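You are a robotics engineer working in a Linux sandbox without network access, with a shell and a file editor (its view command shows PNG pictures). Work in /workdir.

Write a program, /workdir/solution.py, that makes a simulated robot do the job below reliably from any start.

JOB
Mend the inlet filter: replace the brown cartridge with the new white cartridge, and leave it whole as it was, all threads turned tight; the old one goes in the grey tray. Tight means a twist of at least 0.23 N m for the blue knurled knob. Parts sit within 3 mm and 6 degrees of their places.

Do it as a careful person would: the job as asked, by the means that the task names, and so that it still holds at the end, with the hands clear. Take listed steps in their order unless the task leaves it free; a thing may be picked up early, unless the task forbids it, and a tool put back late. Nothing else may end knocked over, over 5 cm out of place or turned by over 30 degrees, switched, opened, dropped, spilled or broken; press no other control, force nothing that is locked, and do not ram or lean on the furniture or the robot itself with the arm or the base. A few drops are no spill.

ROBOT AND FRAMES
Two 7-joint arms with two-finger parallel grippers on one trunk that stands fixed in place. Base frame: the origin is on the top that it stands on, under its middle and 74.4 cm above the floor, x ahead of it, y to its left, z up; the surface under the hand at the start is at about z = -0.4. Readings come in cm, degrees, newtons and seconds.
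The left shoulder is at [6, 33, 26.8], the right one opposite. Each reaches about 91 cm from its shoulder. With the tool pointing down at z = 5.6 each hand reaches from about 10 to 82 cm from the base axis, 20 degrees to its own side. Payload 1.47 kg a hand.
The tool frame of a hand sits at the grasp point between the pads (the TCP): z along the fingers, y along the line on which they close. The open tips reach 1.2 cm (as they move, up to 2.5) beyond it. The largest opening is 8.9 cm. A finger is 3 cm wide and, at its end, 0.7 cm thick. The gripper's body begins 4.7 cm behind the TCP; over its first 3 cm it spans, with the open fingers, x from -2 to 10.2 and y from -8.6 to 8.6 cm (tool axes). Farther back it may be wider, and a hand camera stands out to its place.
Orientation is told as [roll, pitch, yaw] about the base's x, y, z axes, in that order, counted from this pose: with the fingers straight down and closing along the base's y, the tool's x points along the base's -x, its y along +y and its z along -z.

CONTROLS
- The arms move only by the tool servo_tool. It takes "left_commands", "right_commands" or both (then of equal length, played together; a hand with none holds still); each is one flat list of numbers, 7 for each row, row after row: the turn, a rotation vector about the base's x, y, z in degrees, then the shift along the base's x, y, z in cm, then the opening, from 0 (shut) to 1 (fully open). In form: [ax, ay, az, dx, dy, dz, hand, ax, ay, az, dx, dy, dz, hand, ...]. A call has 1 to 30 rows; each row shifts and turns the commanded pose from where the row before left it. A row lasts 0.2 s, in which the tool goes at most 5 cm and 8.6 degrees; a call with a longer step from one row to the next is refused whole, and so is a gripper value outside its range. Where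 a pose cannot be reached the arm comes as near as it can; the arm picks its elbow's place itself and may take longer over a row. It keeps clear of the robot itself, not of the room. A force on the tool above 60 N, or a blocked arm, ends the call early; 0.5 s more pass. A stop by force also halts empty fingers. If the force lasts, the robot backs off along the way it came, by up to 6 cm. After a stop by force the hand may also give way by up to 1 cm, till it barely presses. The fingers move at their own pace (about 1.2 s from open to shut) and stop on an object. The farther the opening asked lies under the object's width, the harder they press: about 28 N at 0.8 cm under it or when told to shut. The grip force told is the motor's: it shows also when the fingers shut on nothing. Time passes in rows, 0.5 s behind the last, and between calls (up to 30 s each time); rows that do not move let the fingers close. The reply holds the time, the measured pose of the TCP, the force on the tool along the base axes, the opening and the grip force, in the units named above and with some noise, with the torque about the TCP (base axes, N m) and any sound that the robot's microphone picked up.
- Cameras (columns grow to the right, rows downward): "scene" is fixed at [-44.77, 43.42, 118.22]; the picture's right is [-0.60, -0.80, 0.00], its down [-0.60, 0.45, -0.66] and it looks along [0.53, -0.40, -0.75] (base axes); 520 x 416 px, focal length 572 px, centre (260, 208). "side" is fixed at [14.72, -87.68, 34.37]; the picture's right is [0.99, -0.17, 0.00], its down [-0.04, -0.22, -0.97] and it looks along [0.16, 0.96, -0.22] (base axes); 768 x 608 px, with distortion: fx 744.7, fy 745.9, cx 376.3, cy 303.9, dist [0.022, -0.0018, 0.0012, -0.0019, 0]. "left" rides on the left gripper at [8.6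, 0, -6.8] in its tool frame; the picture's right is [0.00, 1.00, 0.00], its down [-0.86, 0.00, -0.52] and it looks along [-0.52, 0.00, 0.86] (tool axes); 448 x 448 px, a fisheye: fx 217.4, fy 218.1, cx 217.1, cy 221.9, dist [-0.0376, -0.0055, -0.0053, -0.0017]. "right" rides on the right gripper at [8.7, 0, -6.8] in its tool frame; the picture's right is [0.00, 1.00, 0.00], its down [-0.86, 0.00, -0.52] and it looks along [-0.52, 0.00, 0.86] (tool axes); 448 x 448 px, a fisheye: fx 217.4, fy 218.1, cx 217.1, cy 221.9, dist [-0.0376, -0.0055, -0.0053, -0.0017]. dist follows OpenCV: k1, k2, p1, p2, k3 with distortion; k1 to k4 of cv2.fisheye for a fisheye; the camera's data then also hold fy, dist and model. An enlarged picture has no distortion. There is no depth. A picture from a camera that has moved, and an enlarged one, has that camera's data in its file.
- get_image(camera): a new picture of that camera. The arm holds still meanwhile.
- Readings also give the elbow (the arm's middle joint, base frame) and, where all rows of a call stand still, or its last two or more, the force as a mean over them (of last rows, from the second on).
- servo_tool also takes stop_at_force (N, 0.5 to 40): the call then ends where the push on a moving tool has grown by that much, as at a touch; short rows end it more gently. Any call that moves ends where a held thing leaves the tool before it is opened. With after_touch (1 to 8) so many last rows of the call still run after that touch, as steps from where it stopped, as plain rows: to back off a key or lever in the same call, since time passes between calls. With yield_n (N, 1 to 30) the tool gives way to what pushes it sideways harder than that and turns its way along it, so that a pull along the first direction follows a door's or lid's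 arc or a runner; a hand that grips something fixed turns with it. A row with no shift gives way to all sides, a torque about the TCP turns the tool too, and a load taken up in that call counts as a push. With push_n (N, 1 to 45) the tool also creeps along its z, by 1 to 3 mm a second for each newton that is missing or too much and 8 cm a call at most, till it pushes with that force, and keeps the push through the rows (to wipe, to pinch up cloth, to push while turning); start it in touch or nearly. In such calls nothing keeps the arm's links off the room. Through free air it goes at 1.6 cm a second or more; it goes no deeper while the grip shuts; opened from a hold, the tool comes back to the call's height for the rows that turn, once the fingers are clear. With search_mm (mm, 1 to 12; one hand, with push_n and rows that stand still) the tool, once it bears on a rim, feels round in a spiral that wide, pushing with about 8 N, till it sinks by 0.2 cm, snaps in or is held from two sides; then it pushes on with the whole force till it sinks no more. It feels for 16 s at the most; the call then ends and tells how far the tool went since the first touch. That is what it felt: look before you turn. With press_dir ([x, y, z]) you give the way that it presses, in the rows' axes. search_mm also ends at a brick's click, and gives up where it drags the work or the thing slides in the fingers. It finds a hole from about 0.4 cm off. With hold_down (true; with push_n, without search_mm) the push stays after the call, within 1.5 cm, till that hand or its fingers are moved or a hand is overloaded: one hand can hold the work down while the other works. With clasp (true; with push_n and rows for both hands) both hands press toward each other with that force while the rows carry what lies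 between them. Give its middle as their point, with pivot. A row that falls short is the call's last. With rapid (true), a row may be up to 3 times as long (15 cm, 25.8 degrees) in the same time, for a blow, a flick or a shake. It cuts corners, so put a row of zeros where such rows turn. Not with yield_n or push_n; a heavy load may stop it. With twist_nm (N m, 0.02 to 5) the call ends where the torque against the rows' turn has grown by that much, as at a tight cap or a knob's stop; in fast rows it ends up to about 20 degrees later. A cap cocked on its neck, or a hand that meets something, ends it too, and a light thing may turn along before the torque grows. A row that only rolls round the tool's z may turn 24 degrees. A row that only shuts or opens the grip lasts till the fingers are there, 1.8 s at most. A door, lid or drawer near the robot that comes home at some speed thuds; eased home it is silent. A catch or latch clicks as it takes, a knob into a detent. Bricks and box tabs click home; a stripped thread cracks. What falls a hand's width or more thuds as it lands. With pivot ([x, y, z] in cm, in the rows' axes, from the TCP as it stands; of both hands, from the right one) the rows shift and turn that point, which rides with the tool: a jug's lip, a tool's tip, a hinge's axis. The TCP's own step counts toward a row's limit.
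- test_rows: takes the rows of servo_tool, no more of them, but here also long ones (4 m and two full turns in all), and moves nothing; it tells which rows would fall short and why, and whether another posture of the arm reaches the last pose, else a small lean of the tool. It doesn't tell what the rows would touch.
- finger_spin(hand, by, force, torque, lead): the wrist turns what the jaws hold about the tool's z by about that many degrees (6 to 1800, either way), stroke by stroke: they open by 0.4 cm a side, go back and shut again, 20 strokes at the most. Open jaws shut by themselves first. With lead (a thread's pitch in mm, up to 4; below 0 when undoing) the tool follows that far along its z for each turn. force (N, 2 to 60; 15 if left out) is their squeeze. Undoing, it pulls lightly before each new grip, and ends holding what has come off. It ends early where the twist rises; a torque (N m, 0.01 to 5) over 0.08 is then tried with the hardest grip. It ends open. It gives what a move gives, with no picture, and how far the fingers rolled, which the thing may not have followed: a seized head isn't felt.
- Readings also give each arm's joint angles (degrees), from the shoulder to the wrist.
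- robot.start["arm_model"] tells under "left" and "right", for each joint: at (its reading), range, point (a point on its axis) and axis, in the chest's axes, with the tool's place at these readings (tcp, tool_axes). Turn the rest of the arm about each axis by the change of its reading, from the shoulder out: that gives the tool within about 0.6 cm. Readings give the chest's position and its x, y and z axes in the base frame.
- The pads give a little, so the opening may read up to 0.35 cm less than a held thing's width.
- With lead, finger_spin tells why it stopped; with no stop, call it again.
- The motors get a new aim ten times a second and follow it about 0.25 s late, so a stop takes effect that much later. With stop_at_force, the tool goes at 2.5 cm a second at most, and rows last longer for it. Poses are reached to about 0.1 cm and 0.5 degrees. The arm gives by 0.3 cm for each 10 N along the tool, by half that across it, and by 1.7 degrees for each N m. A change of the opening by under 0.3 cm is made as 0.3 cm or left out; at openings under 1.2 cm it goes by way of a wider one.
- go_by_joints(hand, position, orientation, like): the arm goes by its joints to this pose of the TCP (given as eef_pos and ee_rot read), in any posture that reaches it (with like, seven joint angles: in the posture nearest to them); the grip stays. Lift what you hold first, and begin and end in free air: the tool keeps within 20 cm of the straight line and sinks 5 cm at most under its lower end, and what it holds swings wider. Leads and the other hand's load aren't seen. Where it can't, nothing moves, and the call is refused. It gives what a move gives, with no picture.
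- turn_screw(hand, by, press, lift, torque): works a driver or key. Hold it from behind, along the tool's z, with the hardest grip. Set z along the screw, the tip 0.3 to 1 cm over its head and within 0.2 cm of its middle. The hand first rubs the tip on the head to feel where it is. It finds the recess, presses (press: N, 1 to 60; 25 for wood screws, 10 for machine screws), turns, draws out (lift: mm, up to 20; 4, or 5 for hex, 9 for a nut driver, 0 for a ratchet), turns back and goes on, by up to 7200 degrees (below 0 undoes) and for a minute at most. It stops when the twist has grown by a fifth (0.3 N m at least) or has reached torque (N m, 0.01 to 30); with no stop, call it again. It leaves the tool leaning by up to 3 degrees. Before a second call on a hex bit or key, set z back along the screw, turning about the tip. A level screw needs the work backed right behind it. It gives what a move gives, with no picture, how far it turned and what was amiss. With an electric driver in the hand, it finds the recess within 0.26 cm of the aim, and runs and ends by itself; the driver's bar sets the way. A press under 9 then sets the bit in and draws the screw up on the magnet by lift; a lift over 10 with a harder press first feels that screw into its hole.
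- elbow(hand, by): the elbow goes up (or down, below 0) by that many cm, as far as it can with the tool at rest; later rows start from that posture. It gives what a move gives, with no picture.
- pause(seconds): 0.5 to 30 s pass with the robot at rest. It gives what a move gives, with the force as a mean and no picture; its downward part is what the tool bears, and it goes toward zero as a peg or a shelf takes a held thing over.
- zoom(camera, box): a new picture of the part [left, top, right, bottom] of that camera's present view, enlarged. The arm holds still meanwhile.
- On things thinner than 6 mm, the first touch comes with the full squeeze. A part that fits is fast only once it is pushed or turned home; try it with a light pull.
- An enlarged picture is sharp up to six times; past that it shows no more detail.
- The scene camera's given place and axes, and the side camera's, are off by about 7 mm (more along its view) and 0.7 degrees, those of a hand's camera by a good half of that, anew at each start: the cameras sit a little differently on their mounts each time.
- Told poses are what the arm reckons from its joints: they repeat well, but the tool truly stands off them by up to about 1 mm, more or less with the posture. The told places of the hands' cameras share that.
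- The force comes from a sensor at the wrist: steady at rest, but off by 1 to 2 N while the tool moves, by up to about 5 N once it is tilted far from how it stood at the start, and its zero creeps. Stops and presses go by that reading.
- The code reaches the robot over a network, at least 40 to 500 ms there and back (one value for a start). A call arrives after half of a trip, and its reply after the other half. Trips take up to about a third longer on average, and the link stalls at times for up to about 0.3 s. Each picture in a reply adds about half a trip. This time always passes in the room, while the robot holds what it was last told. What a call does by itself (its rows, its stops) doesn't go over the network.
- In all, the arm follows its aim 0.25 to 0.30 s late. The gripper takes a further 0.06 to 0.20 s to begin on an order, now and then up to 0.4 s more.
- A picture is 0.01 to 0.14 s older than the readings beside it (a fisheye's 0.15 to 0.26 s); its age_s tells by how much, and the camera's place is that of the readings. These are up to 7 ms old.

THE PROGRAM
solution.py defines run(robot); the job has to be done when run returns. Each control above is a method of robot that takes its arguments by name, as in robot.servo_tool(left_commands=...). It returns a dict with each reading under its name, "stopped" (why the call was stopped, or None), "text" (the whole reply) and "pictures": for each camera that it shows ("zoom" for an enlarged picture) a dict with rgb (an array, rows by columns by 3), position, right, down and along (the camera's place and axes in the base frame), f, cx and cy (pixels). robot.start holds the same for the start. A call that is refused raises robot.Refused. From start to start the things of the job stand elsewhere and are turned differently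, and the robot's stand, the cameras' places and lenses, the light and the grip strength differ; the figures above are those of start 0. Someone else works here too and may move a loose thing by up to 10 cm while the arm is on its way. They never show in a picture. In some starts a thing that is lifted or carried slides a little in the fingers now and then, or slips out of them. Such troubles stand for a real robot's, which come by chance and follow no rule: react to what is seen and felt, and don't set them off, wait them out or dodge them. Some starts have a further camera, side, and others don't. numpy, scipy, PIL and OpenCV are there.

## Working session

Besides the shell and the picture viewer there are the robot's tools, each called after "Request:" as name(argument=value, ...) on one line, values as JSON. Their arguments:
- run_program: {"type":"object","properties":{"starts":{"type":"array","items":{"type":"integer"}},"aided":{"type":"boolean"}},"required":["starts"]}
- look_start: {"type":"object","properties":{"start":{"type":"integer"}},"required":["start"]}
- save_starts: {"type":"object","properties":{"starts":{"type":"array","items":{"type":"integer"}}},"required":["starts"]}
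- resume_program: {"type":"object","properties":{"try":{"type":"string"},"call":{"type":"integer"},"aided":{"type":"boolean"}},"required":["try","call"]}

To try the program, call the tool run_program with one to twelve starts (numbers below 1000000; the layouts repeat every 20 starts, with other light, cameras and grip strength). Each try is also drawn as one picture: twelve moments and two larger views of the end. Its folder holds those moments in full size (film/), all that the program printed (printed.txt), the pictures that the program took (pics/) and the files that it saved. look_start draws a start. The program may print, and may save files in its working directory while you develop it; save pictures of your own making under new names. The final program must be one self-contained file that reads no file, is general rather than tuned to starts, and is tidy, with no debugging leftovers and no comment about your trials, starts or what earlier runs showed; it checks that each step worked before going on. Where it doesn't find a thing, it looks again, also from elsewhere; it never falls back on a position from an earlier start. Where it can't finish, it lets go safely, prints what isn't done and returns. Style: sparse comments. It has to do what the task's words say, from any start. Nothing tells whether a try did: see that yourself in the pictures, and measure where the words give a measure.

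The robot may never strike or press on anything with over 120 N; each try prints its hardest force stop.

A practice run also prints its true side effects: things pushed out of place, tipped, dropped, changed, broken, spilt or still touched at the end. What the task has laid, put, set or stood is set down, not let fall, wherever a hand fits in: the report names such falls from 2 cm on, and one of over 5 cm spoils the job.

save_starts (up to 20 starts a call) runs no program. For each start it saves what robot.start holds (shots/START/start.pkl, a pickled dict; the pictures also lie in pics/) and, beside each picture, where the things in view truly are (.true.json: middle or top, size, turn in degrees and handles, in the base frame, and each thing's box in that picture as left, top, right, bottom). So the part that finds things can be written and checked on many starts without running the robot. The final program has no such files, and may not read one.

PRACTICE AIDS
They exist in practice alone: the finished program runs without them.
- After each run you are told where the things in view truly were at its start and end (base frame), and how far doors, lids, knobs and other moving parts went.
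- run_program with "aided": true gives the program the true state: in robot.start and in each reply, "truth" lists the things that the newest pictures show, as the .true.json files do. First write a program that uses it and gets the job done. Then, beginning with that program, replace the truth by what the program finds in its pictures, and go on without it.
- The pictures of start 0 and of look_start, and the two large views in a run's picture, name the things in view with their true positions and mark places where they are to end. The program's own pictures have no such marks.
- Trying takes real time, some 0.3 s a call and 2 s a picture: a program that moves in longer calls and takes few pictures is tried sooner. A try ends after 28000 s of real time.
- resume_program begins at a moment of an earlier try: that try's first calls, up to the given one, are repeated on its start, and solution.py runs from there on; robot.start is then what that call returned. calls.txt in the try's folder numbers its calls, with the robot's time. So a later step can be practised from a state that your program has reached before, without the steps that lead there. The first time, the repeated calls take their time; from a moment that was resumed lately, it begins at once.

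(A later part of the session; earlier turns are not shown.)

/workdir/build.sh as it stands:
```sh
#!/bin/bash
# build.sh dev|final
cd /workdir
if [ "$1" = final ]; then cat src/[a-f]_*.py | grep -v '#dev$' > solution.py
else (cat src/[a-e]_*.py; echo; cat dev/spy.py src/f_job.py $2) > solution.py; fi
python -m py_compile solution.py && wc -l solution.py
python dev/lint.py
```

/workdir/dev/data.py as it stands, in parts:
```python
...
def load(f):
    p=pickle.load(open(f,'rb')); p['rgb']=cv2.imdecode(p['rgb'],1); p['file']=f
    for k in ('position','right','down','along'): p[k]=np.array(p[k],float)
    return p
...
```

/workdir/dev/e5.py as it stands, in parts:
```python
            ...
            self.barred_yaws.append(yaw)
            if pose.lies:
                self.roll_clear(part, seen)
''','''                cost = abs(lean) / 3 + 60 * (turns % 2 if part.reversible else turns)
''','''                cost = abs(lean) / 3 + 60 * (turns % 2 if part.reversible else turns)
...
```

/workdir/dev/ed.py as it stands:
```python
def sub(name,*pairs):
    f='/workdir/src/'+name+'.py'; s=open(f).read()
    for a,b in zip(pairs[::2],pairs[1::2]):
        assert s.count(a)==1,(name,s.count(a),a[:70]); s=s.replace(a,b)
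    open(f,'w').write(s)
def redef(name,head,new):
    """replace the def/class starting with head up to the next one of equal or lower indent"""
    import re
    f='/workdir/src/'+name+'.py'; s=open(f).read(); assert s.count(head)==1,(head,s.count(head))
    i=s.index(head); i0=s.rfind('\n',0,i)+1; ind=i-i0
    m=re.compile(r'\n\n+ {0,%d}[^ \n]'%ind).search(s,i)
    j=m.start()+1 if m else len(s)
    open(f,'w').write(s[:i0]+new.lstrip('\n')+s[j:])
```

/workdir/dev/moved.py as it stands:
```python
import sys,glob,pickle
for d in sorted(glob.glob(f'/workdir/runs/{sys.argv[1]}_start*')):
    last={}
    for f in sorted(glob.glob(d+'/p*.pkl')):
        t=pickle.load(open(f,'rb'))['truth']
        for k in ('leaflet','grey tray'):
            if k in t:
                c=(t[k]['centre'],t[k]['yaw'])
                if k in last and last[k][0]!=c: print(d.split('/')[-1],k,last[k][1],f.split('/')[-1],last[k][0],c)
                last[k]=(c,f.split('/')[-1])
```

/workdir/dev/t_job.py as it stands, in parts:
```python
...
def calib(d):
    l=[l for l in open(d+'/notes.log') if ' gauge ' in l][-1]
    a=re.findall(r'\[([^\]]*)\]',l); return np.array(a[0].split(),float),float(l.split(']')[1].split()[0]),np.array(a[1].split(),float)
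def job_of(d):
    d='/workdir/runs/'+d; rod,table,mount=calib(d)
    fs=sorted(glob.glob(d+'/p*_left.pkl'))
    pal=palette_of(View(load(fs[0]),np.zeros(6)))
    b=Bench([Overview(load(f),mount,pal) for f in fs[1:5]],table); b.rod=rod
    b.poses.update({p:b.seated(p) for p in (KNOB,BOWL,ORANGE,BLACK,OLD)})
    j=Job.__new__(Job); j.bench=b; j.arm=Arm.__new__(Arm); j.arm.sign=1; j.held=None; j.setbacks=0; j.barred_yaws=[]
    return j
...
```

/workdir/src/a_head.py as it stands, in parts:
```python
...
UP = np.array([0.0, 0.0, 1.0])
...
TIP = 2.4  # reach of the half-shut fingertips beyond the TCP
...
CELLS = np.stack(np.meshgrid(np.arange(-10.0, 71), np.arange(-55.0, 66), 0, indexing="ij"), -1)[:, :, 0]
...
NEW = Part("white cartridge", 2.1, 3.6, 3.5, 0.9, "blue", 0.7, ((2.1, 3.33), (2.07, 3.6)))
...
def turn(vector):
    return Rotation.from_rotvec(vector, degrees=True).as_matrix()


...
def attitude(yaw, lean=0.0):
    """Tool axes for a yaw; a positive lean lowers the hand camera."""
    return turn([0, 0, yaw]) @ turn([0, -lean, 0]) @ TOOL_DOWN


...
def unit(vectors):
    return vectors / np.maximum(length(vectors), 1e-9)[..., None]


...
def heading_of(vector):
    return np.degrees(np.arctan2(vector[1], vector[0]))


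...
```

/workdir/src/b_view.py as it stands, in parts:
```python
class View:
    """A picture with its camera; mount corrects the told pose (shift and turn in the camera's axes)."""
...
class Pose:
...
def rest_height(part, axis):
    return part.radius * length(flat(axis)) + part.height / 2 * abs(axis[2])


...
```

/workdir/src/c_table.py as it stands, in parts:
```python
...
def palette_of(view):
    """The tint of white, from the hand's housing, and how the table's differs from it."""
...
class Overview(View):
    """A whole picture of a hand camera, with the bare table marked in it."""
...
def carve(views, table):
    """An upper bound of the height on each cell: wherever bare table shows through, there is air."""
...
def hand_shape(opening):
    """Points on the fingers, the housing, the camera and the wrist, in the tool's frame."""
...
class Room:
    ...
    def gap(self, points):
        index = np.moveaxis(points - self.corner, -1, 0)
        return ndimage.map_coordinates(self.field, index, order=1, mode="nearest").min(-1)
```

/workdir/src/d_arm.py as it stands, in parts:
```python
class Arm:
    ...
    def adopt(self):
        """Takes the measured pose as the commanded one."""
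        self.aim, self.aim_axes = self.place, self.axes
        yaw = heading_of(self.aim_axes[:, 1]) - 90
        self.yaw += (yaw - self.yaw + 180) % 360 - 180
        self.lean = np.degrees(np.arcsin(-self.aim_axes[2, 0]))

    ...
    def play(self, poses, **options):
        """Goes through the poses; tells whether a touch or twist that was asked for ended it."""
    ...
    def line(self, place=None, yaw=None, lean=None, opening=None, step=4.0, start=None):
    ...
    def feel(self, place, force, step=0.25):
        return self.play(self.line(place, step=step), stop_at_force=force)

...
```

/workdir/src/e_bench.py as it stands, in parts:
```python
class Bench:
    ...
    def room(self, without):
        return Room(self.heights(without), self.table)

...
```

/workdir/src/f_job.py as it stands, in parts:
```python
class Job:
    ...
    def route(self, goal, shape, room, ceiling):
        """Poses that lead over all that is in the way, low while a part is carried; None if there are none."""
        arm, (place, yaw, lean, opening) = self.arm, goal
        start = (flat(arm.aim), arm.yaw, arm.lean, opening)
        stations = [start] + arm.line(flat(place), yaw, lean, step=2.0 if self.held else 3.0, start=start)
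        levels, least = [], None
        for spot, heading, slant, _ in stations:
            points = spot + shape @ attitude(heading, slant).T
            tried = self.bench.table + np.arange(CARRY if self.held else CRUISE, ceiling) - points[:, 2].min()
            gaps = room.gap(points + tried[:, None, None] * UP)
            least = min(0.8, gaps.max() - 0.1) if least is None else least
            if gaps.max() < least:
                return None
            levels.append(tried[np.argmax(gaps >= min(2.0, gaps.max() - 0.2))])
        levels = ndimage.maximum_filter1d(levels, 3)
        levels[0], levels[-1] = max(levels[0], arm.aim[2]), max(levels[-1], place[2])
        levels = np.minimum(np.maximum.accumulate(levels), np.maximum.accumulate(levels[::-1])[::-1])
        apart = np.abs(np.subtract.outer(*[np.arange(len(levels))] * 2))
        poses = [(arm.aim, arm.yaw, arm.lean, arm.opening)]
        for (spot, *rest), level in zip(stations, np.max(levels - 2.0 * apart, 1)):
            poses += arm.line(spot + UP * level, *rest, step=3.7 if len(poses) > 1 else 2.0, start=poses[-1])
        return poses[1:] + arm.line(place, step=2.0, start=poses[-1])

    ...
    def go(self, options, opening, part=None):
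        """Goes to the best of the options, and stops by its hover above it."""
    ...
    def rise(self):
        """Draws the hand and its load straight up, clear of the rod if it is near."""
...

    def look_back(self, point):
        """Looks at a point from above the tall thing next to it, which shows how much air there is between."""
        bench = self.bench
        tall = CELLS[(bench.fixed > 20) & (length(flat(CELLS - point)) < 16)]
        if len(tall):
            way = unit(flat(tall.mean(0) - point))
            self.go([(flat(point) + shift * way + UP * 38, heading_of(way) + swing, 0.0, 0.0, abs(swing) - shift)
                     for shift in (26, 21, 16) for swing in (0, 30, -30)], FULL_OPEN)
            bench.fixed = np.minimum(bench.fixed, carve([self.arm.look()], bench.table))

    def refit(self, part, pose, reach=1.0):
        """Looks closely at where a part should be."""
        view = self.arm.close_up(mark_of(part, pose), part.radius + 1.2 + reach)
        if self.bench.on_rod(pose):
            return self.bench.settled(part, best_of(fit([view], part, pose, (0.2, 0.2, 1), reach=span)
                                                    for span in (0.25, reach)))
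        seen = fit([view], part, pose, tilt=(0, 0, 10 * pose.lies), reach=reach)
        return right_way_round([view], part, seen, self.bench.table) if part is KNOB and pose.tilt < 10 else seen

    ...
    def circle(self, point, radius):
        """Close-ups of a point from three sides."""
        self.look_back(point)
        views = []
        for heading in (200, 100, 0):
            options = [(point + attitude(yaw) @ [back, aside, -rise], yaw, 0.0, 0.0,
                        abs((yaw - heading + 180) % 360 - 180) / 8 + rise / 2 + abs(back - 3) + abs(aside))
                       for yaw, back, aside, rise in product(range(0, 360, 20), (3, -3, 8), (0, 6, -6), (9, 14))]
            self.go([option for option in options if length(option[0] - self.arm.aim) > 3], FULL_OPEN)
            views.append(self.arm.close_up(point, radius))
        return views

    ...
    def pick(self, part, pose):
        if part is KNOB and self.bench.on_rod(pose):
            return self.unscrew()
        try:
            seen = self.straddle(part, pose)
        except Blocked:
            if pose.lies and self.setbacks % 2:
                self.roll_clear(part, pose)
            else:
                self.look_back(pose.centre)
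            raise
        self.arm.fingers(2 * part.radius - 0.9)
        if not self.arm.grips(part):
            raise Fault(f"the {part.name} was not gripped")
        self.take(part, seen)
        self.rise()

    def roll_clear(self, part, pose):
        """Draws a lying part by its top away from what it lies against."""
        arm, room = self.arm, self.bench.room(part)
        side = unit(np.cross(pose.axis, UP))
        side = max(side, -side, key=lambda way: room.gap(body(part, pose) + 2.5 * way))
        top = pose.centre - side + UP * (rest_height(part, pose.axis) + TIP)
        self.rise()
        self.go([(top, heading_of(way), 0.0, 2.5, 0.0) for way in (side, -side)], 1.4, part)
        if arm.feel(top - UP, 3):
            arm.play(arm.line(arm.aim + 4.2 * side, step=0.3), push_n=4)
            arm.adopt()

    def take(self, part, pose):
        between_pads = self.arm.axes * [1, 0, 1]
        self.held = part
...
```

```bash
cd /workdir/dev && python - <<'E'
from ed import *
sub('f_job','least = min(0.8, gaps.max() - 0.1) if','least = np.clip(gaps.max() - 0.1, 0.1, 0.8) if')
E
cat > t_back.py <<'E'
from t_job import *
for d,c in (('030_start206',[41.07,13.68,1.91]),('030_start219',[39.19,4.33,1.09])):
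    j=job_of(d); b=j.bench; D='/workdir/runs/'+d; rod,table,mount=calib(D)
    fs=sorted(glob.glob(D+'/p*_left.pkl')); pal=palette_of(View(load(fs[0]),np.zeros(6)))
    for f in fs[5:]:
        p=load(f)
        if p['read']['left_eef_pos'][2]>35: break
    t=p['truth']['leaflet']; rel=(CELLS-t['centre'])@turn([0,0,t['yaw']])
    true=np.where(np.abs(rel[...,0])<21,np.maximum(26.5*(1-np.abs(rel[...,1])/9.65),0),0)
    v=Overview(p,mount,pal); before=b.fixed.copy(); b.fixed=np.minimum(b.fixed,carve([v],table))
    print(d,p['read']['left_eef_pos'],'worst under',(true-before).max().round(1),(true-b.fixed).max().round(1),((true-b.fixed)>4).sum())
    i,k=int(c[0])+10,int(c[1])+55
    for h in (true,before,b.fixed): print('  ',h[i-2:i+14,k].round().astype(int))
    pose=Pose(np.array(c),turn([0,0,t['yaw']])[:,0]); room=b.room(NEW); side=-turn([0,0,t['yaw']])[:,1]
    hand=hand_shape(1.4); top=pose.centre-side+UP*4.5
    for way in (side,-side):
        g=room.gap((top+UP*2.5+hand@attitude(heading_of(way)).T)[:,None]); print('   roll',g.min().round(1),hand[g.argmin()])
E
python t_back.py
```

```text
030_start206 [62.12, 14.6, 38.03] worst under 9.9 9.9 28
   [ 0  0  0  0  1  3  6  8 11 14 16 19 22 24 26 23]
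   [ 0  0  0  0  0  5 11 17 22 27 28 28 28 28 28 28]
   [ 0  0  0  0  0  5 11 17 22 27 27 28 28 28 28 28]
   roll -0.5 [ 4.5  0.  -4.7]
   roll -0.5 [-5.8  2.  -8. ]
030_start219 [52.26, -5.82, 38.01] worst under 7.9 7.9 19
   [ 0  0  0  0  0  0  2  5  7 10 12 15 17 20 22 25]
   [ 0  0  0  0  0  0  4  8 12 15 19 23 26 28 28 28]
   [ 0  0  0  0  0  0  4  8 12 15 19 23 26 28 28 28]
   roll -0.5 [ 11.5  -2.  -11.5]
   roll -0.0 [-5.8 -2.  -8. ]
```

```bash
cd /workdir/dev && python - <<'E'
from ed import *
redef('f_job','def look_back','\n')
sub('f_job','        self.look_back(point)\n','','''            if pose.lies and self.setbacks % 2:
                self.roll_clear(part, pose)
            else:
                self.look_back(pose.centre)
''','''            if pose.lies:
                self.roll_clear(part, pose)
''','\n\n\n    def refit','\n\n    def refit')
redef('f_job','def roll_clear','''
    def roll_clear(self, part, pose):
        """Draws a lying part by its top away from what it lies against."""
        arm, room = self.arm, self.bench.room(part)
        side = unit(np.cross(pose.axis, UP))
        side = max(side, -side, key=lambda way: sum(room.gap([pose.centre + 4 * way + UP * up]) for up in (0, 3, 6)))
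        reach = rest_height(part, pose.axis) + TIP
        self.rise()
        top, _, _ = self.go([(pose.centre - 0.6 * side - reach * attitude(yaw, lean)[:, 2], yaw, lean, 2.5, lean / 2)
                             for yaw in (heading_of(side), heading_of(-side)) for lean in (0, 14, 24)], 1.4, part)
        if arm.feel(top - UP, 3):
            arm.play(arm.line(arm.aim + 4.2 * side, step=0.3), push_n=4)
            arm.adopt()
''')
E
cd ..; ./build.sh dev dev/roll.py
```

```text
1339 solution.py
```

Request:
run_program(starts=[206,219], aided=true)

```text
start 206: the program ran to its end; ended at 111 s after 58 calls; force stops 0; side effects: none; picture: runs/031_start206/film.png
truly, at the start (base frame, cm): white cartridge middle [11.1, 16.8, 1.7], turned -143.0 degrees; black carbon ring middle [23.8, 12.1, 8.2], turned -89.0 degrees; orange softener ring middle [23.8, 12.1, 10.2], turned -89.0 degrees; clear filter bowl middle [23.8, 12.1, 7.3], turned -89.0 degrees; blue knurled knob middle [23.8, 12.1, 12.9], turned -89.0 degrees; brown cartridge middle [23.8, 12.1, 5.2], turned -89.0 degrees; scrap top [26.3, -19.9, 0.3], turned -89.0 degrees; leaflet middle [53.9, 8.9, 13.1], turned -75.0 degrees; grey tray middle [26.3, -19.9, 1.4], turned -89.0 degrees
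truly, at the end (base frame, cm): white cartridge middle [31.8, 4.5, 2.0], turned -58.0 degrees; black carbon ring middle [23.8, 12.1, 8.2], turned -89.0 degrees; orange softener ring middle [23.8, 12.1, 10.2], turned -89.0 degrees; clear filter bowl middle [23.8, 12.1, 7.3], turned -89.0 degrees; blue knurled knob middle [23.8, 12.1, 12.9], turned -89.0 degrees; brown cartridge middle [23.8, 12.1, 5.2], turned -89.0 degrees; scrap top [26.3, -19.9, 0.3], turned -89.0 degrees; leaflet middle [53.9, 8.9, 13.1], turned -75.0 degrees; grey tray middle [26.3, -19.9, 1.4], turned -89.0 degrees
CRASH

start 219: the program ran to its end; ended at 236 s after 144 calls; force stops 0; side effects: none; picture: runs/031_start219/film.png
truly, at the start (base frame, cm): white cartridge middle [23.4, -8.9, 0.8], turned -163.0 degrees; black carbon ring middle [23.1, 6.0, 7.3], turned -95.0 degrees; orange softener ring middle [23.1, 6.0, 9.4], turned -95.0 degrees; clear filter bowl middle [23.1, 6.0, 6.5], turned -95.0 degrees; blue knurled knob middle [23.1, 6.0, 12.0], turned -95.0 degrees; brown cartridge middle [23.1, 6.0, 4.3], turned -95.0 degrees; scrap top [22.5, -26.0, -0.6], turned -95.0 degrees; leaflet middle [48.1, -6.2, 12.3], turned -114.0 degrees; grey tray middle [22.5, -26.0, 0.5], turned -95.0 degrees
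truly, at the end (base frame, cm): white cartridge middle [17.0, -9.1, 0.8], turned 75.0 degrees; black carbon ring middle [23.1, 6.0, 7.3], turned -95.0 degrees; orange softener ring middle [23.1, 6.0, 9.4], turned -95.0 degrees; clear filter bowl middle [23.1, 6.0, 6.5], turned -95.0 degrees; blue knurled knob middle [23.1, 6.0, 12.0], turned -95.0 degrees; brown cartridge middle [23.1, 6.0, 4.3], turned -95.0 degrees; scrap top [22.5, -26.0, -0.6], turned -95.0 degrees; grey tray middle [22.5, -26.0, 0.5], turned -95.0 degrees; leaflet middle [48.1, -6.2, 12.3], turned -114.0 degrees
Done.
```

```bash
cd /workdir; tail -5 runs/031_start206/notes.log | cut -c1-130; grep -E 'FAULT|DROP|hover|sighting|down' runs/031_start219/notes.log | grep -v -E ' 0\.[0-3][0-9]? \(' | sed -n '7,17p' | cut -c1-110; python dev/moved.py 031; ./build.sh dev
```

```text
    ~~~~~~~~^^^^^^^^^^^^^^^^^^^^
  File "solution.py", line 483, in play
    raise Fault("the part left the fingers")
<run_path>.Fault: the part left the fingers

61 DROP roll [35.    6.   -1.02] [ 0.92 -0.4   0.  ]
70 sighting white cartridge [22.67  6.19 10.12] 7.34 0.51 ([39.3, 4.5, 1.1], 90)
85 sighting white cartridge [39.36  4.54  1.08] 90.0 0.95 ([39.3, 4.5, 1.1], 90)
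91 FAULT take_off ['white cartridge'] there is no clear way 
98 sighting white cartridge [38.65  4.92  1.08] 90.0 1.0 ([38.6, 4.8, 1.1], 90)
104 FAULT take_off ['white cartridge'] there is no clear way 
123 sighting white cartridge [34.36  5.99  1.08] 90.0 0.94 ([34.4, 6.0, 1.1], 90)
127 hover white cartridge 246.04 28.0 [0.13 0.08 0.  ] 0.75
137 down white cartridge [16.43 -8.    2.12] 120.0 -62.09 0.18
144 sighting white cartridge [16.84 -9.01  0.78] 0.0 1.0 ([17.0, -9.1, 0.8], 0)
1302 solution.py
```

```bash
cd /workdir; ./build.sh final; grep -c -E 'note\(|SPY|Spy|#dev' solution.py
```

```text
1244 solution.py
unused ['run']
long []
0
```

Request:
run_program(starts=[300,301,302,303,304,305,306,307,308,309])

```text
start 300: the program ran to its end; ended at 856 s after 397 calls; force stops 0; side effects: none; picture: runs/032_start300/film.png
truly, at the start (base frame, cm): white cartridge middle [13.1, -2.1, 1.4], turned -14.0 degrees; black carbon ring middle [20.9, 8.9, 7.9], turned -83.0 degrees; orange softener ring middle [20.9, 8.9, 9.9], turned -83.0 degrees; clear filter bowl middle [20.9, 8.9, 7.0], turned -83.0 degrees; blue knurled knob middle [20.9, 8.9, 12.6], turned 143.0 degrees; brown cartridge middle [20.9, 8.9, 4.9], turned -83.0 degrees; scrap top [26.7, -22.6, 0.0], turned -83.0 degrees; leaflet middle [55.5, 21.9, 12.8], turned -76.0 degrees; grey tray middle [26.7, -22.6, 1.1], turned -83.0 degrees
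truly, at the end (base frame, cm): white cartridge middle [20.9, 8.9, 4.9], turned -14.0 degrees; black carbon ring middle [20.9, 8.9, 7.9], turned -150.0 degrees; orange softener ring middle [20.9, 8.9, 9.9], turned -84.0 degrees; clear filter bowl middle [20.9, 8.8, 7.0], turned -83.0 degrees; blue knurled knob middle [20.9, 8.9, 12.6], turned -55.0 degrees; brown cartridge middle [27.1, -22.1, 1.8], turned -80.0 degrees; scrap top [26.7, -22.6, 0.0], turned -83.0 degrees; grey tray middle [26.7, -22.6, 1.1], turned -83.0 degrees; leaflet middle [55.5, 21.9, 12.8], turned -76.0 degrees
The knob took a twist of 0.56 N m, 0.64 at the peak.
Done.

start 301: the program ran to its end; ended at 671 s after 378 calls; force stops 0; side effects: none; picture: runs/032_start301/film.png
truly, at the start (base frame, cm): white cartridge middle [7.3, -7.4, 1.3], turned -131.0 degrees; black carbon ring middle [19.2, 5.8, 7.8], turned -84.0 degrees; orange softener ring middle [19.2, 5.8, 9.8], turned -84.0 degrees; clear filter bowl middle [19.2, 5.8, 6.9], turned -84.0 degrees; blue knurled knob middle [19.2, 5.8, 12.5], turned -84.0 degrees; brown cartridge middle [19.2, 5.8, 4.8], turned -84.0 degrees; scrap top [31.5, -17.0, -0.1], turned 159.0 degrees; leaflet middle [58.2, -1.3, 12.8], turned -84.0 degrees; grey tray middle [31.5, -17.0, 1.0], turned 159.0 degrees
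truly, at the end (base frame, cm): white cartridge middle [19.3, 5.8, 4.8], turned -131.0 degrees; black carbon ring middle [19.3, 5.8, 7.8], turned -85.0 degrees; orange softener ring middle [19.3, 5.7, 9.8], turned -87.0 degrees; clear filter bowl middle [19.1, 5.8, 6.9], turned -83.0 degrees; blue knurled knob middle [19.2, 5.8, 12.5], turned 7.0 degrees; brown cartridge middle [31.2, -17.1, 1.7], turned -84.0 degrees; scrap top [31.5, -17.0, -0.1], turned 159.0 degrees; grey tray middle [31.5, -17.0, 1.0], turned 159.0 degrees; leaflet middle [58.2, -1.3, 12.8], turned -84.0 degrees
The knob took a twist of 0.55 N m, 0.64 at the peak.
Done.

start 302: the program ran to its end; ended at 669 s after 413 calls; force stops 0; side effects: none; picture: runs/032_start302/film.png
truly, at the start (base frame, cm): white cartridge middle [13.5, -2.9, 1.3], turned 114.0 degrees; black carbon ring middle [15.5, 14.6, 7.8], turned -87.0 degrees; orange softener ring middle [15.5, 14.6, 9.9], turned -87.0 degrees; clear filter bowl middle [15.5, 14.6, 7.0], turned -87.0 degrees; blue knurled knob middle [15.5, 14.6, 12.8], turned -149.0 degrees; brown cartridge middle [15.5, 14.6, 4.8], turned -87.0 degrees; scrap top [19.4, -17.3, -0.1], turned -87.0 degrees; leaflet middle [41.0, 24.6, 12.8], turned -106.0 degrees; grey tray middle [19.4, -17.3, 1.0], turned -87.0 degrees
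truly, at the end (base frame, cm): white cartridge middle [15.5, 14.5, 4.8], turned 113.0 degrees; black carbon ring middle [15.5, 14.6, 7.8], turned -88.0 degrees; orange softener ring middle [15.5, 14.5, 9.9], turned -102.0 degrees; clear filter bowl middle [15.6, 14.6, 7.0], turned -82.0 degrees; blue knurled knob middle [15.5, 14.6, 12.5], turned 26.0 degrees; brown cartridge middle [19.1, -17.0, 1.7], turned -87.0 degrees; scrap top [19.4, -17.3, -0.1], turned -87.0 degrees; leaflet middle [41.0, 24.6, 12.8], turned -106.0 degrees; grey tray middle [19.4, -17.3, 1.0], turned -87.0 degrees
The knob took a twist of 0.42 N m, 0.48 at the peak.
Done.

start 303: the program ran to its end; ended at 633 s after 362 calls; force stops 0; side effects: none; picture: runs/032_start303/film.png
truly, at the start (base frame, cm): white cartridge middle [36.5, 10.7, 1.6], turned -46.0 degrees; black carbon ring middle [19.2, 14.9, 8.1], turned -85.0 degrees; orange softener ring middle [19.2, 14.9, 10.2], turned -85.0 degrees; clear filter bowl middle [19.2, 14.9, 7.3], turned -85.0 degrees; blue knurled knob middle [19.2, 14.9, 13.0], turned 34.0 degrees; brown cartridge middle [19.2, 14.9, 5.1], turned -85.0 degrees; scrap top [24.3, -16.7, 0.2], turned -85.0 degrees; leaflet middle [57.7, 6.0, 13.1], turned -82.0 degrees; grey tray middle [24.3, -16.7, 1.3], turned -85.0 degrees
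truly, at the end (base frame, cm): white cartridge middle [19.3, 15.0, 5.1], turned -46.0 degrees; black carbon ring middle [19.3, 15.0, 8.1], turned -89.0 degrees; orange softener ring middle [19.3, 15.0, 10.2], turned -85.0 degrees; clear filter bowl middle [19.3, 15.0, 7.3], turned -82.0 degrees; blue knurled knob middle [19.2, 14.9, 12.8], turned 15.0 degrees; brown cartridge middle [24.0, -16.0, 2.0], turned -81.0 degrees; scrap top [24.3, -16.7, 0.2], turned -85.0 degrees; grey tray middle [24.3, -16.7, 1.3], turned -85.0 degrees; leaflet middle [57.7, 6.0, 13.1], turned -82.0 degrees
The knob took a twist of 0.55 N m, 0.65 at the peak.
Done.

start 304: the program ran to its end; ended at 703 s after 397 calls; force stops 1, the hardest at 60 N; side effects: none; picture: runs/032_start304/film.png
truly, at the start (base frame, cm): white cartridge middle [33.9, 11.6, 0.9], turned 82.0 degrees; black carbon ring middle [19.8, 10.2, 7.4], turned -95.0 degrees; orange softener ring middle [19.8, 10.2, 9.4], turned -95.0 degrees; clear filter bowl middle [19.8, 10.2, 6.5], turned -95.0 degrees; blue knurled knob middle [19.8, 10.2, 12.1], turned -95.0 degrees; brown cartridge middle [19.8, 10.2, 4.4], turned -95.0 degrees; scrap top [19.0, -21.8, -0.5], turned -95.0 degrees; leaflet middle [53.1, -0.6, 12.3], turned -91.0 degrees; grey tray middle [19.0, -21.8, 0.6], turned -95.0 degrees
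truly, at the end (base frame, cm): white cartridge middle [19.8, 10.2, 4.4], turned 68.0 degrees; black carbon ring middle [19.8, 10.3, 7.4], turned -94.0 degrees; orange softener ring middle [19.8, 10.2, 9.4], turned -91.0 degrees; clear filter bowl middle [19.7, 10.2, 6.5], turned -95.0 degrees; blue knurled knob middle [19.8, 10.2, 12.1], turned 59.0 degrees; brown cartridge middle [18.9, -22.1, 1.3], turned -95.0 degrees; scrap top [19.0, -21.8, -0.5], turned -95.0 degrees; leaflet middle [53.1, -0.6, 12.3], turned -91.0 degrees; grey tray middle [19.0, -21.8, 0.6], turned -95.0 degrees
The knob took a twist of 0.27 N m, 0.64 at the peak.
Done.

start 305: the program ran to its end; ended at 820 s after 376 calls; force stops 0; side effects: none; picture: runs/032_start305/film.png
truly, at the start (base frame, cm): white cartridge middle [27.3, 2.7, 1.6], turned 75.0 degrees; black carbon ring middle [24.4, 18.4, 8.1], turned -94.0 degrees; orange softener ring middle [24.4, 18.4, 10.2], turned -94.0 degrees; clear filter bowl middle [24.4, 18.4, 7.3], turned -94.0 degrees; blue knurled knob middle [24.4, 18.4, 12.9], turned 44.0 degrees; brown cartridge middle [24.4, 18.4, 5.1], turned -94.0 degrees; scrap top [24.1, -13.7, 0.2], turned -94.0 degrees; leaflet middle [49.3, 12.7, 13.1], turned -97.0 degrees; grey tray middle [24.1, -13.7, 1.3], turned -94.0 degrees
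truly, at the end (base frame, cm): white cartridge middle [24.3, 18.4, 5.1], turned 75.0 degrees; black carbon ring middle [24.4, 18.3, 8.1], turned -91.0 degrees; orange softener ring middle [24.3, 18.4, 10.2], turned -93.0 degrees; clear filter bowl middle [24.4, 18.4, 7.3], turned -90.0 degrees; blue knurled knob middle [24.4, 18.4, 12.8], turned 37.0 degrees; brown cartridge middle [24.1, -13.9, 2.0], turned -94.0 degrees; scrap top [24.1, -13.7, 0.2], turned -94.0 degrees; leaflet middle [49.3, 12.7, 13.1], turned -97.0 degrees; grey tray middle [24.1, -13.7, 1.3], turned -94.0 degrees
The knob took a twist of 0.67 N m, 0.74 at the peak.
Done.

start 306: the program ran to its end; ended at 781 s after 382 calls; force stops 0; side effects: none; picture: runs/032_start306/film.png
truly, at the start (base frame, cm): white cartridge middle [11.1, 16.8, 1.7], turned -143.0 degrees; black carbon ring middle [23.8, 12.1, 8.2], turned -89.0 degrees; orange softener ring middle [23.8, 12.1, 10.2], turned -89.0 degrees; clear filter bowl middle [23.8, 12.1, 7.3], turned -89.0 degrees; blue knurled knob middle [23.8, 12.1, 12.9], turned -89.0 degrees; brown cartridge middle [23.8, 12.1, 5.2], turned -89.0 degrees; scrap top [26.3, -19.9, 0.3], turned -89.0 degrees; leaflet middle [53.9, 8.9, 13.1], turned -75.0 degrees; grey tray middle [26.3, -19.9, 1.4], turned -89.0 degrees
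truly, at the end (base frame, cm): white cartridge middle [23.8, 12.1, 5.2], turned -144.0 degrees; black carbon ring middle [23.8, 12.0, 8.2], turned -131.0 degrees; orange softener ring middle [23.8, 12.0, 10.2], turned -90.0 degrees; clear filter bowl middle [23.7, 12.0, 7.3], turned -89.0 degrees; blue knurled knob middle [23.8, 12.1, 12.9], turned -113.0 degrees; brown cartridge middle [25.9, -20.1, 2.1], turned -89.0 degrees; scrap top [26.3, -19.9, 0.3], turned -89.0 degrees; leaflet middle [53.9, 8.9, 13.1], turned -75.0 degrees; grey tray middle [26.3, -19.9, 1.4], turned -89.0 degrees
The knob took a twist of 0.44 N m, 0.62 at the peak.
Done.

start 307: the program ran to its end; ended at 710 s after 385 calls; force stops 0; side effects: none; picture: runs/032_start307/film.png
truly, at the start (base frame, cm): white cartridge middle [10.0, 6.2, 1.1], turned 34.0 degrees; black carbon ring middle [18.8, 17.1, 7.6], turned -97.0 degrees; orange softener ring middle [18.8, 17.1, 9.6], turned -97.0 degrees; clear filter bowl middle [18.8, 17.1, 6.7], turned -97.0 degrees; blue knurled knob middle [18.8, 17.1, 12.3], turned 115.0 degrees; brown cartridge middle [18.8, 17.1, 4.6], turned -97.0 degrees; scrap top [17.0, -14.9, -0.3], turned -97.0 degrees; leaflet middle [44.7, 27.5, 12.5], turned -83.0 degrees; grey tray middle [17.0, -14.9, 0.8], turned -97.0 degrees
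truly, at the end (base frame, cm): white cartridge middle [18.8, 17.0, 4.6], turned 34.0 degrees; black carbon ring middle [18.8, 17.0, 7.6], turned -95.0 degrees; orange softener ring middle [18.8, 17.1, 9.6], turned -96.0 degrees; clear filter bowl middle [18.8, 17.0, 6.7], turned -97.0 degrees; blue knurled knob middle [18.8, 17.1, 12.3], turned -99.0 degrees; brown cartridge middle [17.0, -15.1, 1.5], turned -98.0 degrees; scrap top [17.0, -14.9, -0.3], turned -97.0 degrees; grey tray middle [17.0, -14.9, 0.8], turned -97.0 degrees; leaflet middle [44.7, 27.5, 12.5], turned -83.0 degrees
The knob took a twist of 0.39 N m, 0.52 at the peak.
Done.

start 308: the program ran to its end; ended at 765 s after 394 calls; force stops 0; side effects: none; picture: runs/032_start308/film.png
truly, at the start (base frame, cm): white cartridge middle [24.8, -1.8, 1.8], turned 19.0 degrees; black carbon ring middle [27.1, 18.1, 8.3], turned -96.0 degrees; orange softener ring middle [27.1, 18.1, 10.3], turned -96.0 degrees; clear filter bowl middle [27.1, 18.1, 7.4], turned -96.0 degrees; blue knurled knob middle [27.1, 18.1, 13.1], turned 64.0 degrees; brown cartridge middle [27.1, 18.1, 5.3], turned -96.0 degrees; scrap top [25.5, -13.9, 0.4], turned -96.0 degrees; leaflet middle [59.9, 14.7, 13.3], turned -88.0 degrees; grey tray middle [25.5, -13.9, 1.5], turned -96.0 degrees
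truly, at the end (base frame, cm): white cartridge middle [27.1, 18.0, 5.3], turned 17.0 degrees; black carbon ring middle [27.0, 18.1, 8.3], turned -142.0 degrees; orange softener ring middle [27.1, 18.1, 10.3], turned -97.0 degrees; clear filter bowl middle [27.1, 18.2, 7.4], turned -96.0 degrees; blue knurled knob middle [27.1, 18.1, 13.0], turned 58.0 degrees; brown cartridge middle [25.9, -14.0, 2.2], turned -59.0 degrees; scrap top [25.5, -13.9, 0.4], turned -96.0 degrees; grey tray middle [25.5, -13.9, 1.5], turned -96.0 degrees; leaflet middle [59.9, 14.7, 13.3], turned -88.0 degrees
The knob took a twist of 0.43 N m, 0.54 at the peak.
Done.

start 309: the program ran to its end; ended at 720 s after 405 calls; force stops 0; side effects: none; picture: runs/032_start309/film.png
truly, at the start (base frame, cm): white cartridge middle [23.8, -1.5, 1.5], turned 64.0 degrees; black carbon ring middle [22.3, 13.4, 8.0], turned -90.0 degrees; orange softener ring middle [22.3, 13.4, 10.0], turned -90.0 degrees; clear filter bowl middle [22.3, 13.4, 7.1], turned -90.0 degrees; blue knurled knob middle [22.3, 13.4, 12.8], turned -132.0 degrees; brown cartridge middle [22.3, 13.4, 5.0], turned -90.0 degrees; scrap top [24.4, -18.6, 0.1], turned -90.0 degrees; leaflet middle [46.8, 1.2, 12.9], turned -75.0 degrees; grey tray middle [24.4, -18.6, 1.2], turned -90.0 degrees
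truly, at the end (base frame, cm): white cartridge middle [22.3, 13.4, 5.0], turned 78.0 degrees; black carbon ring middle [22.4, 13.4, 8.0], turned -120.0 degrees; orange softener ring middle [22.4, 13.5, 10.0], turned -15.0 degrees; clear filter bowl middle [22.2, 13.4, 7.1], turned -33.0 degrees; blue knurled knob middle [22.3, 13.4, 12.7], turned 58.0 degrees; brown cartridge middle [24.0, -19.0, 1.9], turned -90.0 degrees; scrap top [24.4, -18.6, 0.1], turned -90.0 degrees; leaflet middle [46.8, 1.2, 12.9], turned -75.0 degrees; grey tray middle [24.4, -18.6, 1.2], turned -90.0 degrees
The knob took a twist of 0.47 N m, 0.56 at the peak.
Done.
```

```bash
cd /workdir; cp solution.py dev/final_032.py; head -3 runs/032_start304/calls.txt | cut -c1-200; grep -n -i -E 'limit|60 N' runs/032_start304/calls.txt | head -3 | cut -c1-250; grep -n 'pause' runs/032_start30*/calls.txt | cut -c1-120; ./build.sh dev
```

```text
1 1.4 s servo_tool
2 4.2 s go_by_joints
3 5.8 s servo_tool
runs/032_start300/calls.txt:153:153 319.2 s pause
runs/032_start300/calls.txt:161:161 336.2 s pause
runs/032_start300/calls.txt:169:169 355.3 s pause
runs/032_start300/calls.txt:177:177 374.5 s pause
runs/032_start300/calls.txt:181:181 386.5 s pause
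runs/032_start304/calls.txt:194:194 316.8 s pause
runs/032_start304/calls.txt:319:319 478.3 s pause
runs/032_start306/calls.txt:222:222 423.4 s pause
runs/032_start308/calls.txt:176:176 332.9 s pause
runs/032_start309/calls.txt:270:270 421.9 s pause
1302 solution.py
```

Request:
run_program(starts=[304], aided=true)

```text
start 304: the program ran to its end; ended at 680 s after 394 calls; force stops 0; side effects: none; picture: runs/033_start304/film.png
truly, at the start (base frame, cm): white cartridge middle [33.9, 11.6, 0.9], turned 82.0 degrees; black carbon ring middle [19.8, 10.2, 7.4], turned -95.0 degrees; orange softener ring middle [19.8, 10.2, 9.4], turned -95.0 degrees; clear filter bowl middle [19.8, 10.2, 6.5], turned -95.0 degrees; blue knurled knob middle [19.8, 10.2, 12.1], turned -95.0 degrees; brown cartridge middle [19.8, 10.2, 4.4], turned -95.0 degrees; scrap top [19.0, -21.8, -0.5], turned -95.0 degrees; leaflet middle [53.1, -0.6, 12.3], turned -91.0 degrees; grey tray middle [19.0, -21.8, 0.6], turned -95.0 degrees
truly, at the end (base frame, cm): white cartridge middle [19.8, 10.2, 4.4], turned 67.0 degrees; black carbon ring middle [19.8, 10.2, 7.4], turned -95.0 degrees; orange softener ring middle [19.8, 10.2, 9.4], turned -99.0 degrees; clear filter bowl middle [19.8, 10.2, 6.5], turned -93.0 degrees; blue knurled knob middle [19.8, 10.2, 12.1], turned -101.0 degrees; brown cartridge middle [18.9, -22.1, 1.3], turned -99.0 degrees; scrap top [19.0, -21.8, -0.5], turned -95.0 degrees; leaflet middle [53.1, -0.6, 12.3], turned -91.0 degrees; grey tray middle [19.0, -21.8, 0.6], turned -95.0 degrees
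The knob took a twist of 0.43 N m, 0.69 at the peak.
Done.
```

```bash
cd /workdir; sed -n '186,196p;310,330p' runs/032_start304/calls.txt | cut -c1-150 | tr '\n' ';'; echo; ls runs/032_start304 runs/032_start304/film | tr '\n' ' '; ls runs/032_start304/pics | grep png | tail -22 | tr '\n' ' '; echo; grep -E 'FAULT|twist|tight|lands|top' runs/033_start304/notes.log | cut -c1-100; sed -n '146,184p' runs/032_start300/calls.txt | cut -c1-60 | tr '\n' ';'
```

```text
186 308.1 s zoom;187 308.3 s test_rows;188 312.2 s servo_tool;189 312.3 s get_image;190 312.5 s zoom;191 312.8 s test_rows;192 315.6 s servo_tool;193 315.7 s zoom;194 316.8 s pause;195 318.4 s servo_tool;196 318.6 s test_rows;310 466.9 s servo_tool;311 467.0 s test_rows;312 470.8 s servo_tool;313 470.9 s zoom;314 472.4 s servo_tool;315 473.2 s servo_tool;316 474.6 s servo_tool;317 475.5 s servo_tool;318 477.2 s servo_tool;319 478.3 s pause;320 479.5 s servo_tool;321 479.6 s test_rows;322 481.2 s servo_tool;323 481.3 s zoom;324 482.9 s servo_tool;325 483.7 s servo_tool;326 485.1 s servo_tool;327 485.9 s servo_tool;328 488.0 s servo_tool;329 488.9 s servo_tool;330 493.1 s servo_tool;
runs/032_start304: calls.txt film film.png pics printed.txt solution.py  runs/032_start304/film: 00_0s.png 01_26s.png 02_66s.png 03_93s.png 04_119s.png 05_156s.png 06_224s.png 07_282s.png 08_349s.png 09_432s.png 10_597s.png 11_703s.png 272_zoom.png 283_left.png 284_zoom.png 288_left.png 289_zoom.png 292_zoom.png 299_zoom.png 311_left.png 312_zoom.png 315_left.png 316_zoom.png 319_zoom.png 327_zoom.png 338_left.png 339_zoom.png 342_left.png 343_zoom.png 347_zoom.png 354_zoom.png 365_zoom.png 442_left.png 443_zoom.png 
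260 search stopped in row 2 (left hand): it sank and bears again, or is held from two sides; the com
274 FAULT put_on ['bowl'] the bowl is no longer where it was 
302 STEP screw the knob tight
321 knob lands 12.96
367 twist 147.0 [0.12 0.08 0.24] -93.0
371 twist 144.0 [ 0.4   0.06 -0.28] -96.0
375 twist 141.0 [0.39 0.   0.26] -99.0
379 twist 138.0 [ 0.62  0.6  -0.06] -101.0
383 twist 135.0 [0.69 0.14 0.46] -101.0
383 tight after 11 135.0
387 knob top 0.02
146 307.1 s servo_tool;147 307.6 s test_rows;148 310.8 s servo_tool;149 311.2 s get_image;150 312.0 s zoom;151 314.8 s servo_tool;152 317.8 s servo_tool;153 319.2 s pause;154 322.8 s servo_tool;155 323.3 s test_rows;156 327.8 s servo_tool;157 328.3 s get_image;158 329.0 s zoom;159 331.9 s servo_tool;160 334.8 s servo_tool;161 336.2 s pause;162 339.6 s servo_tool;163 340.1 s test_rows;164 346.9 s servo_tool;165 347.3 s get_image;166 348.1 s zoom;167 350.9 s servo_tool;168 353.8 s servo_tool;169 355.3 s pause;170 358.8 s servo_tool;171 359.3 s test_rows;172 366.1 s servo_tool;173 366.5 s get_image;174 367.3 s zoom;175 370.1 s servo_tool;176 373.1 s servo_tool;177 374.5 s pause;178 377.9 s servo_tool;179 378.6 s test_rows;180 385.0 s servo_tool;181 386.5 s pause;182 388.0 s servo_tool;183 388.5 s test_rows;184 393.6 s servo_tool;
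```

```bash
cd /workdir; cat > solution.py <<'E'
def run(robot):
    s = robot.start
    print({k: v for k, v in s.items() if k not in ("text", "pictures", "truth", "arm_model") and not k.startswith(("right", "chest"))})
    for t in robot.get_image(camera="left").get("truth", []):
        if "knob" in t["name"] or "ring" in t["name"]:
            print(t["name"], t["centre"], t["tilt"])
E
```

```text
(no output)
```

Request:
resume_program(try="032_start300", call=152, aided=true)

```text
start 300: the program ran to its end; ended at 319 s after 1 calls; force stops 0; side effects: wf carbon is still touched; picture: runs/034_start300/film.png
truly, at the start (base frame, cm): white cartridge middle [13.1, -2.1, 1.4], turned -14.0 degrees; black carbon ring middle [20.9, 8.9, 7.9], turned -83.0 degrees; orange softener ring middle [20.9, 8.9, 9.9], turned -83.0 degrees; clear filter bowl middle [20.9, 8.9, 7.0], turned -83.0 degrees; blue knurled knob middle [20.9, 8.9, 12.6], turned 143.0 degrees; brown cartridge middle [20.9, 8.9, 4.9], turned -83.0 degrees; scrap top [26.7, -22.6, 0.0], turned -83.0 degrees; leaflet middle [55.5, 21.9, 12.8], turned -76.0 degrees; grey tray middle [26.7, -22.6, 1.1], turned -83.0 degrees
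truly, at the end (base frame, cm): white cartridge middle [13.1, -2.1, 1.4], turned -14.0 degrees; black carbon ring middle [24.1, 23.0, 1.4], turned -53.0 degrees; orange softener ring middle [26.1, -5.0, 0.4], turned -38.0 degrees; clear filter bowl middle [31.1, 14.0, 4.2], turned -83.0 degrees; blue knurled knob middle [31.1, 2.9, 0.5], turned -136.0 degrees; brown cartridge middle [21.0, 8.9, 4.9], turned -83.0 degrees; scrap top [26.7, -22.6, 0.0], turned -83.0 degrees; leaflet middle [55.5, 21.9, 12.8], turned -76.0 degrees
{'stopped': None, 'time': 317.8, 'left_eef_pos': [24.04, 23.01, 2.77], 'left_ee_rot': [-0.3, 0.0, 75.0], 'left_ft_force': [-0.1, -0.2, -0.2], 'left_torque': [0.02, -0.02, 0.02], 'left_width': 4.16, 'left_finger_force': 22.6, 'left_joint angles': [15.8, -27.2, 23.2, 181.3, 24.3, 25.8, -90.4], 'left_elbow': [-3.31, 33.5, 55.1], "left joints allow a turn about the tool's z of": [90.0, 0.0]}
black carbon ring [24.1, 23.0, 1.4] 0
orange softener ring [26.1, -5.0, 0.4] 0
blue knurled knob [31.1, 2.9, 0.5] 0
```

Request:
resume_program(try="032_start304", call=318, aided=true)

```text
start 304: the program ran to its end; ended at 477 s after 1 calls; force stops 1, the hardest at 60 N; side effects: wf knob is still touched; picture: runs/035_start304/film.png
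truly, at the start (base frame, cm): white cartridge middle [33.9, 11.6, 0.9], turned 82.0 degrees; black carbon ring middle [19.8, 10.2, 7.4], turned -95.0 degrees; orange softener ring middle [19.8, 10.2, 9.4], turned -95.0 degrees; clear filter bowl middle [19.8, 10.2, 6.5], turned -95.0 degrees; blue knurled knob middle [19.8, 10.2, 12.1], turned -95.0 degrees; brown cartridge middle [19.8, 10.2, 4.4], turned -95.0 degrees; scrap top [19.0, -21.8, -0.5], turned -95.0 degrees; leaflet middle [53.1, -0.6, 12.3], turned -91.0 degrees; grey tray middle [19.0, -21.8, 0.6], turned -95.0 degrees
truly, at the end (base frame, cm): white cartridge middle [19.8, 10.2, 4.4], turned 68.0 degrees; black carbon ring middle [19.8, 10.3, 7.4], turned -94.0 degrees; orange softener ring middle [19.8, 10.2, 9.4], turned -91.0 degrees; clear filter bowl middle [19.7, 10.2, 6.5], turned -95.0 degrees; blue knurled knob middle [19.8, 10.3, 13.1], turned -112.0 degrees; brown cartridge middle [18.9, -22.1, 1.3], turned -95.0 degrees; scrap top [19.0, -21.8, -0.5], turned -95.0 degrees; leaflet middle [53.1, -0.6, 12.3], turned -91.0 degrees; grey tray middle [19.0, -21.8, 0.6], turned -95.0 degrees
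{'stopped': 'stopped in row 6 (left hand): the force on the tool passed its limit at 60 N (the readings are from after the stop); the commanded pose is now the measured one', 'time': 477.2, 'left_eef_pos': [19.72, 10.31, 14.66], 'left_ee_rot': [-0.2, -0.5, -170.5], 'left_ft_force': [-3.6, -1.7, -0.5], 'left_torque': [-0.02, 0.16, -0.02], 'left_width': 3.59, 'left_finger_force': 22.8, 'left_joint angles': [12.0, -50.0, 46.0, 160.3, 37.6, 65.3, 36.9], 'left_elbow': [-14.4, 33.5, 48.39], "left joints allow a turn about the tool's z of": [300.0, -160.0], 'head pan, tilt': [0.5, 60.7], 'stops so far': '1, the hardest at 60 N', 'stopped in row 6 (left hand)': 'the force on the tool passed its limit at 60 N (the readings are from after the stop); the commanded pose is now the measured one'}
black carbon ring [19.8, 10.3, 7.4] 0
orange softener ring [19.8, 10.2, 9.4] 0
blue knurled knob [19.8, 10.3, 13.1] 3
```

```bash
cd /workdir; cat > dev/land.py <<'E'
import glob,re,numpy as np,sys
np.set_printoptions(precision=2,suppress=True,linewidth=200)
rows=[]
V=lambda s:np.array(s.replace(',',' ').split(),float)
for d in sorted(glob.glob('/workdir/runs/%s_start*'%sys.argv[1])):
    try: N=open(d+'/notes.log').read().splitlines(); C={int(l.split()[0]):l for l in open(d+'/calls.log') if l[0].isdigit()}
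    except OSError: continue
    hold=None
    for l in N:
        b=re.findall(r'\[([^\]]*)\]',l)
        if ' gauge [' in l and 'FAULT' not in l: rod=V(b[0])
        if 'held knob' in l and len(b)>1: hold=V(b[1])
        if 'knob lands' in l and hold is not None:
            n=int(l.split()[0]); c=re.findall(r'\[([^\]]*)\]',C[n+1])
            off=V(c[0])[:2]-rod[:2]; F=V(c[2])
            rows.append(np.r_[hold[:2],off,F,float(l.split()[-1])]); print(d[-12:],rows[-1])
R=np.array(rows); print(R.mean(0),R.std(0)); print(np.corrcoef(R.T)[:4,4:6].T)
E
python dev/land.py '0[23][0-9]' | tail -26
```

```text
021_start109 [-0.1   0.04  0.05  0.02 -2.2   0.    2.2  13.01]
021_start112 [-0.    0.01  0.02  0.01 -1.6   1.2   3.2  13.01]
021_start113 [-0.02  0.01  0.01 -0.06 -1.4  -2.8  -0.7  13.07]
021_start116 [ 0.09 -0.02 -0.04  0.01 -0.3   0.2   0.1  13.22]
021_start118 [-0.04  0.08  0.09 -0.01  3.1  -1.4  -0.8  13.18]
021_start119 [-0.11  0.09  0.1   0.03  0.1  -1.6   1.9  13.03]
/021_start17 [-0.12  0.02  0.05  0.01 -1.4  -1.6   1.6  13.  ]
s/021_start3 [-0.05  0.03  0.05  0.01 -1.1  -1.9  -0.1  13.04]
s/024_start3 [ 0.01 -0.06 -0.02 -0.05 -0.1   1.2  -0.6  13.14]
s/024_start8 [-0.   -0.01  0.01  0.06 -2.5   5.1   1.2  13.09]
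/026_start10 [ 0.04  0.04 -0.03  0.03 -0.2  -1.6   0.   13.  ]
/026_start11 [-0.04  0.02  0.04  0.03 -0.8   0.7   3.4  13.01]
s/026_start5 [-0.1  -0.01  0.07  0.   -2.9  -2.9   0.4  12.98]
s/026_start7 [ 0.01 -0.01 -0.01  0.02 -0.4  -0.8  -1.2  13.02]
027_start200 [-0.08  0.05  0.04  0.02 -2.5  -1.1   3.   13.03]
027_start201 [ 0.06  0.08 -0.06  0.04  1.1  -2.3   0.1  13.11]
027_start214 [-0.08  0.06 -0.01  0.03 -0.1  -0.4   0.3  13.03]
027_start215 [-0.1  -0.02  0.1  -0.02 -2.6   3.6   4.1  12.99]
027_start218 [-0.1   0.02  0.01 -0.02 -4.2   0.2   3.4  12.97]
027_start219 [ 0.04  0.08 -0.03  0.    0.3  -5.3  -2.7  12.99]
028_start206 [-0.06 -0.03  0.03 -0.02 -1.1   1.8   2.9  13.01]
028_start219 [-0.09 -0.07  0.05  0.   -3.4   5.1   5.   13.04]
033_start304 [-0.16 -0.    0.08  0.03 -4.4   0.9   3.8  12.96]
[-0.04  0.01  0.02  0.01 -1.29 -0.05  1.29 13.04] [0.06 0.05 0.05 0.03 1.89 2.32 1.91 0.06]
[[ 0.43  0.19 -0.03  0.12]
 [-0.13 -0.61  0.14  0.06]]
```

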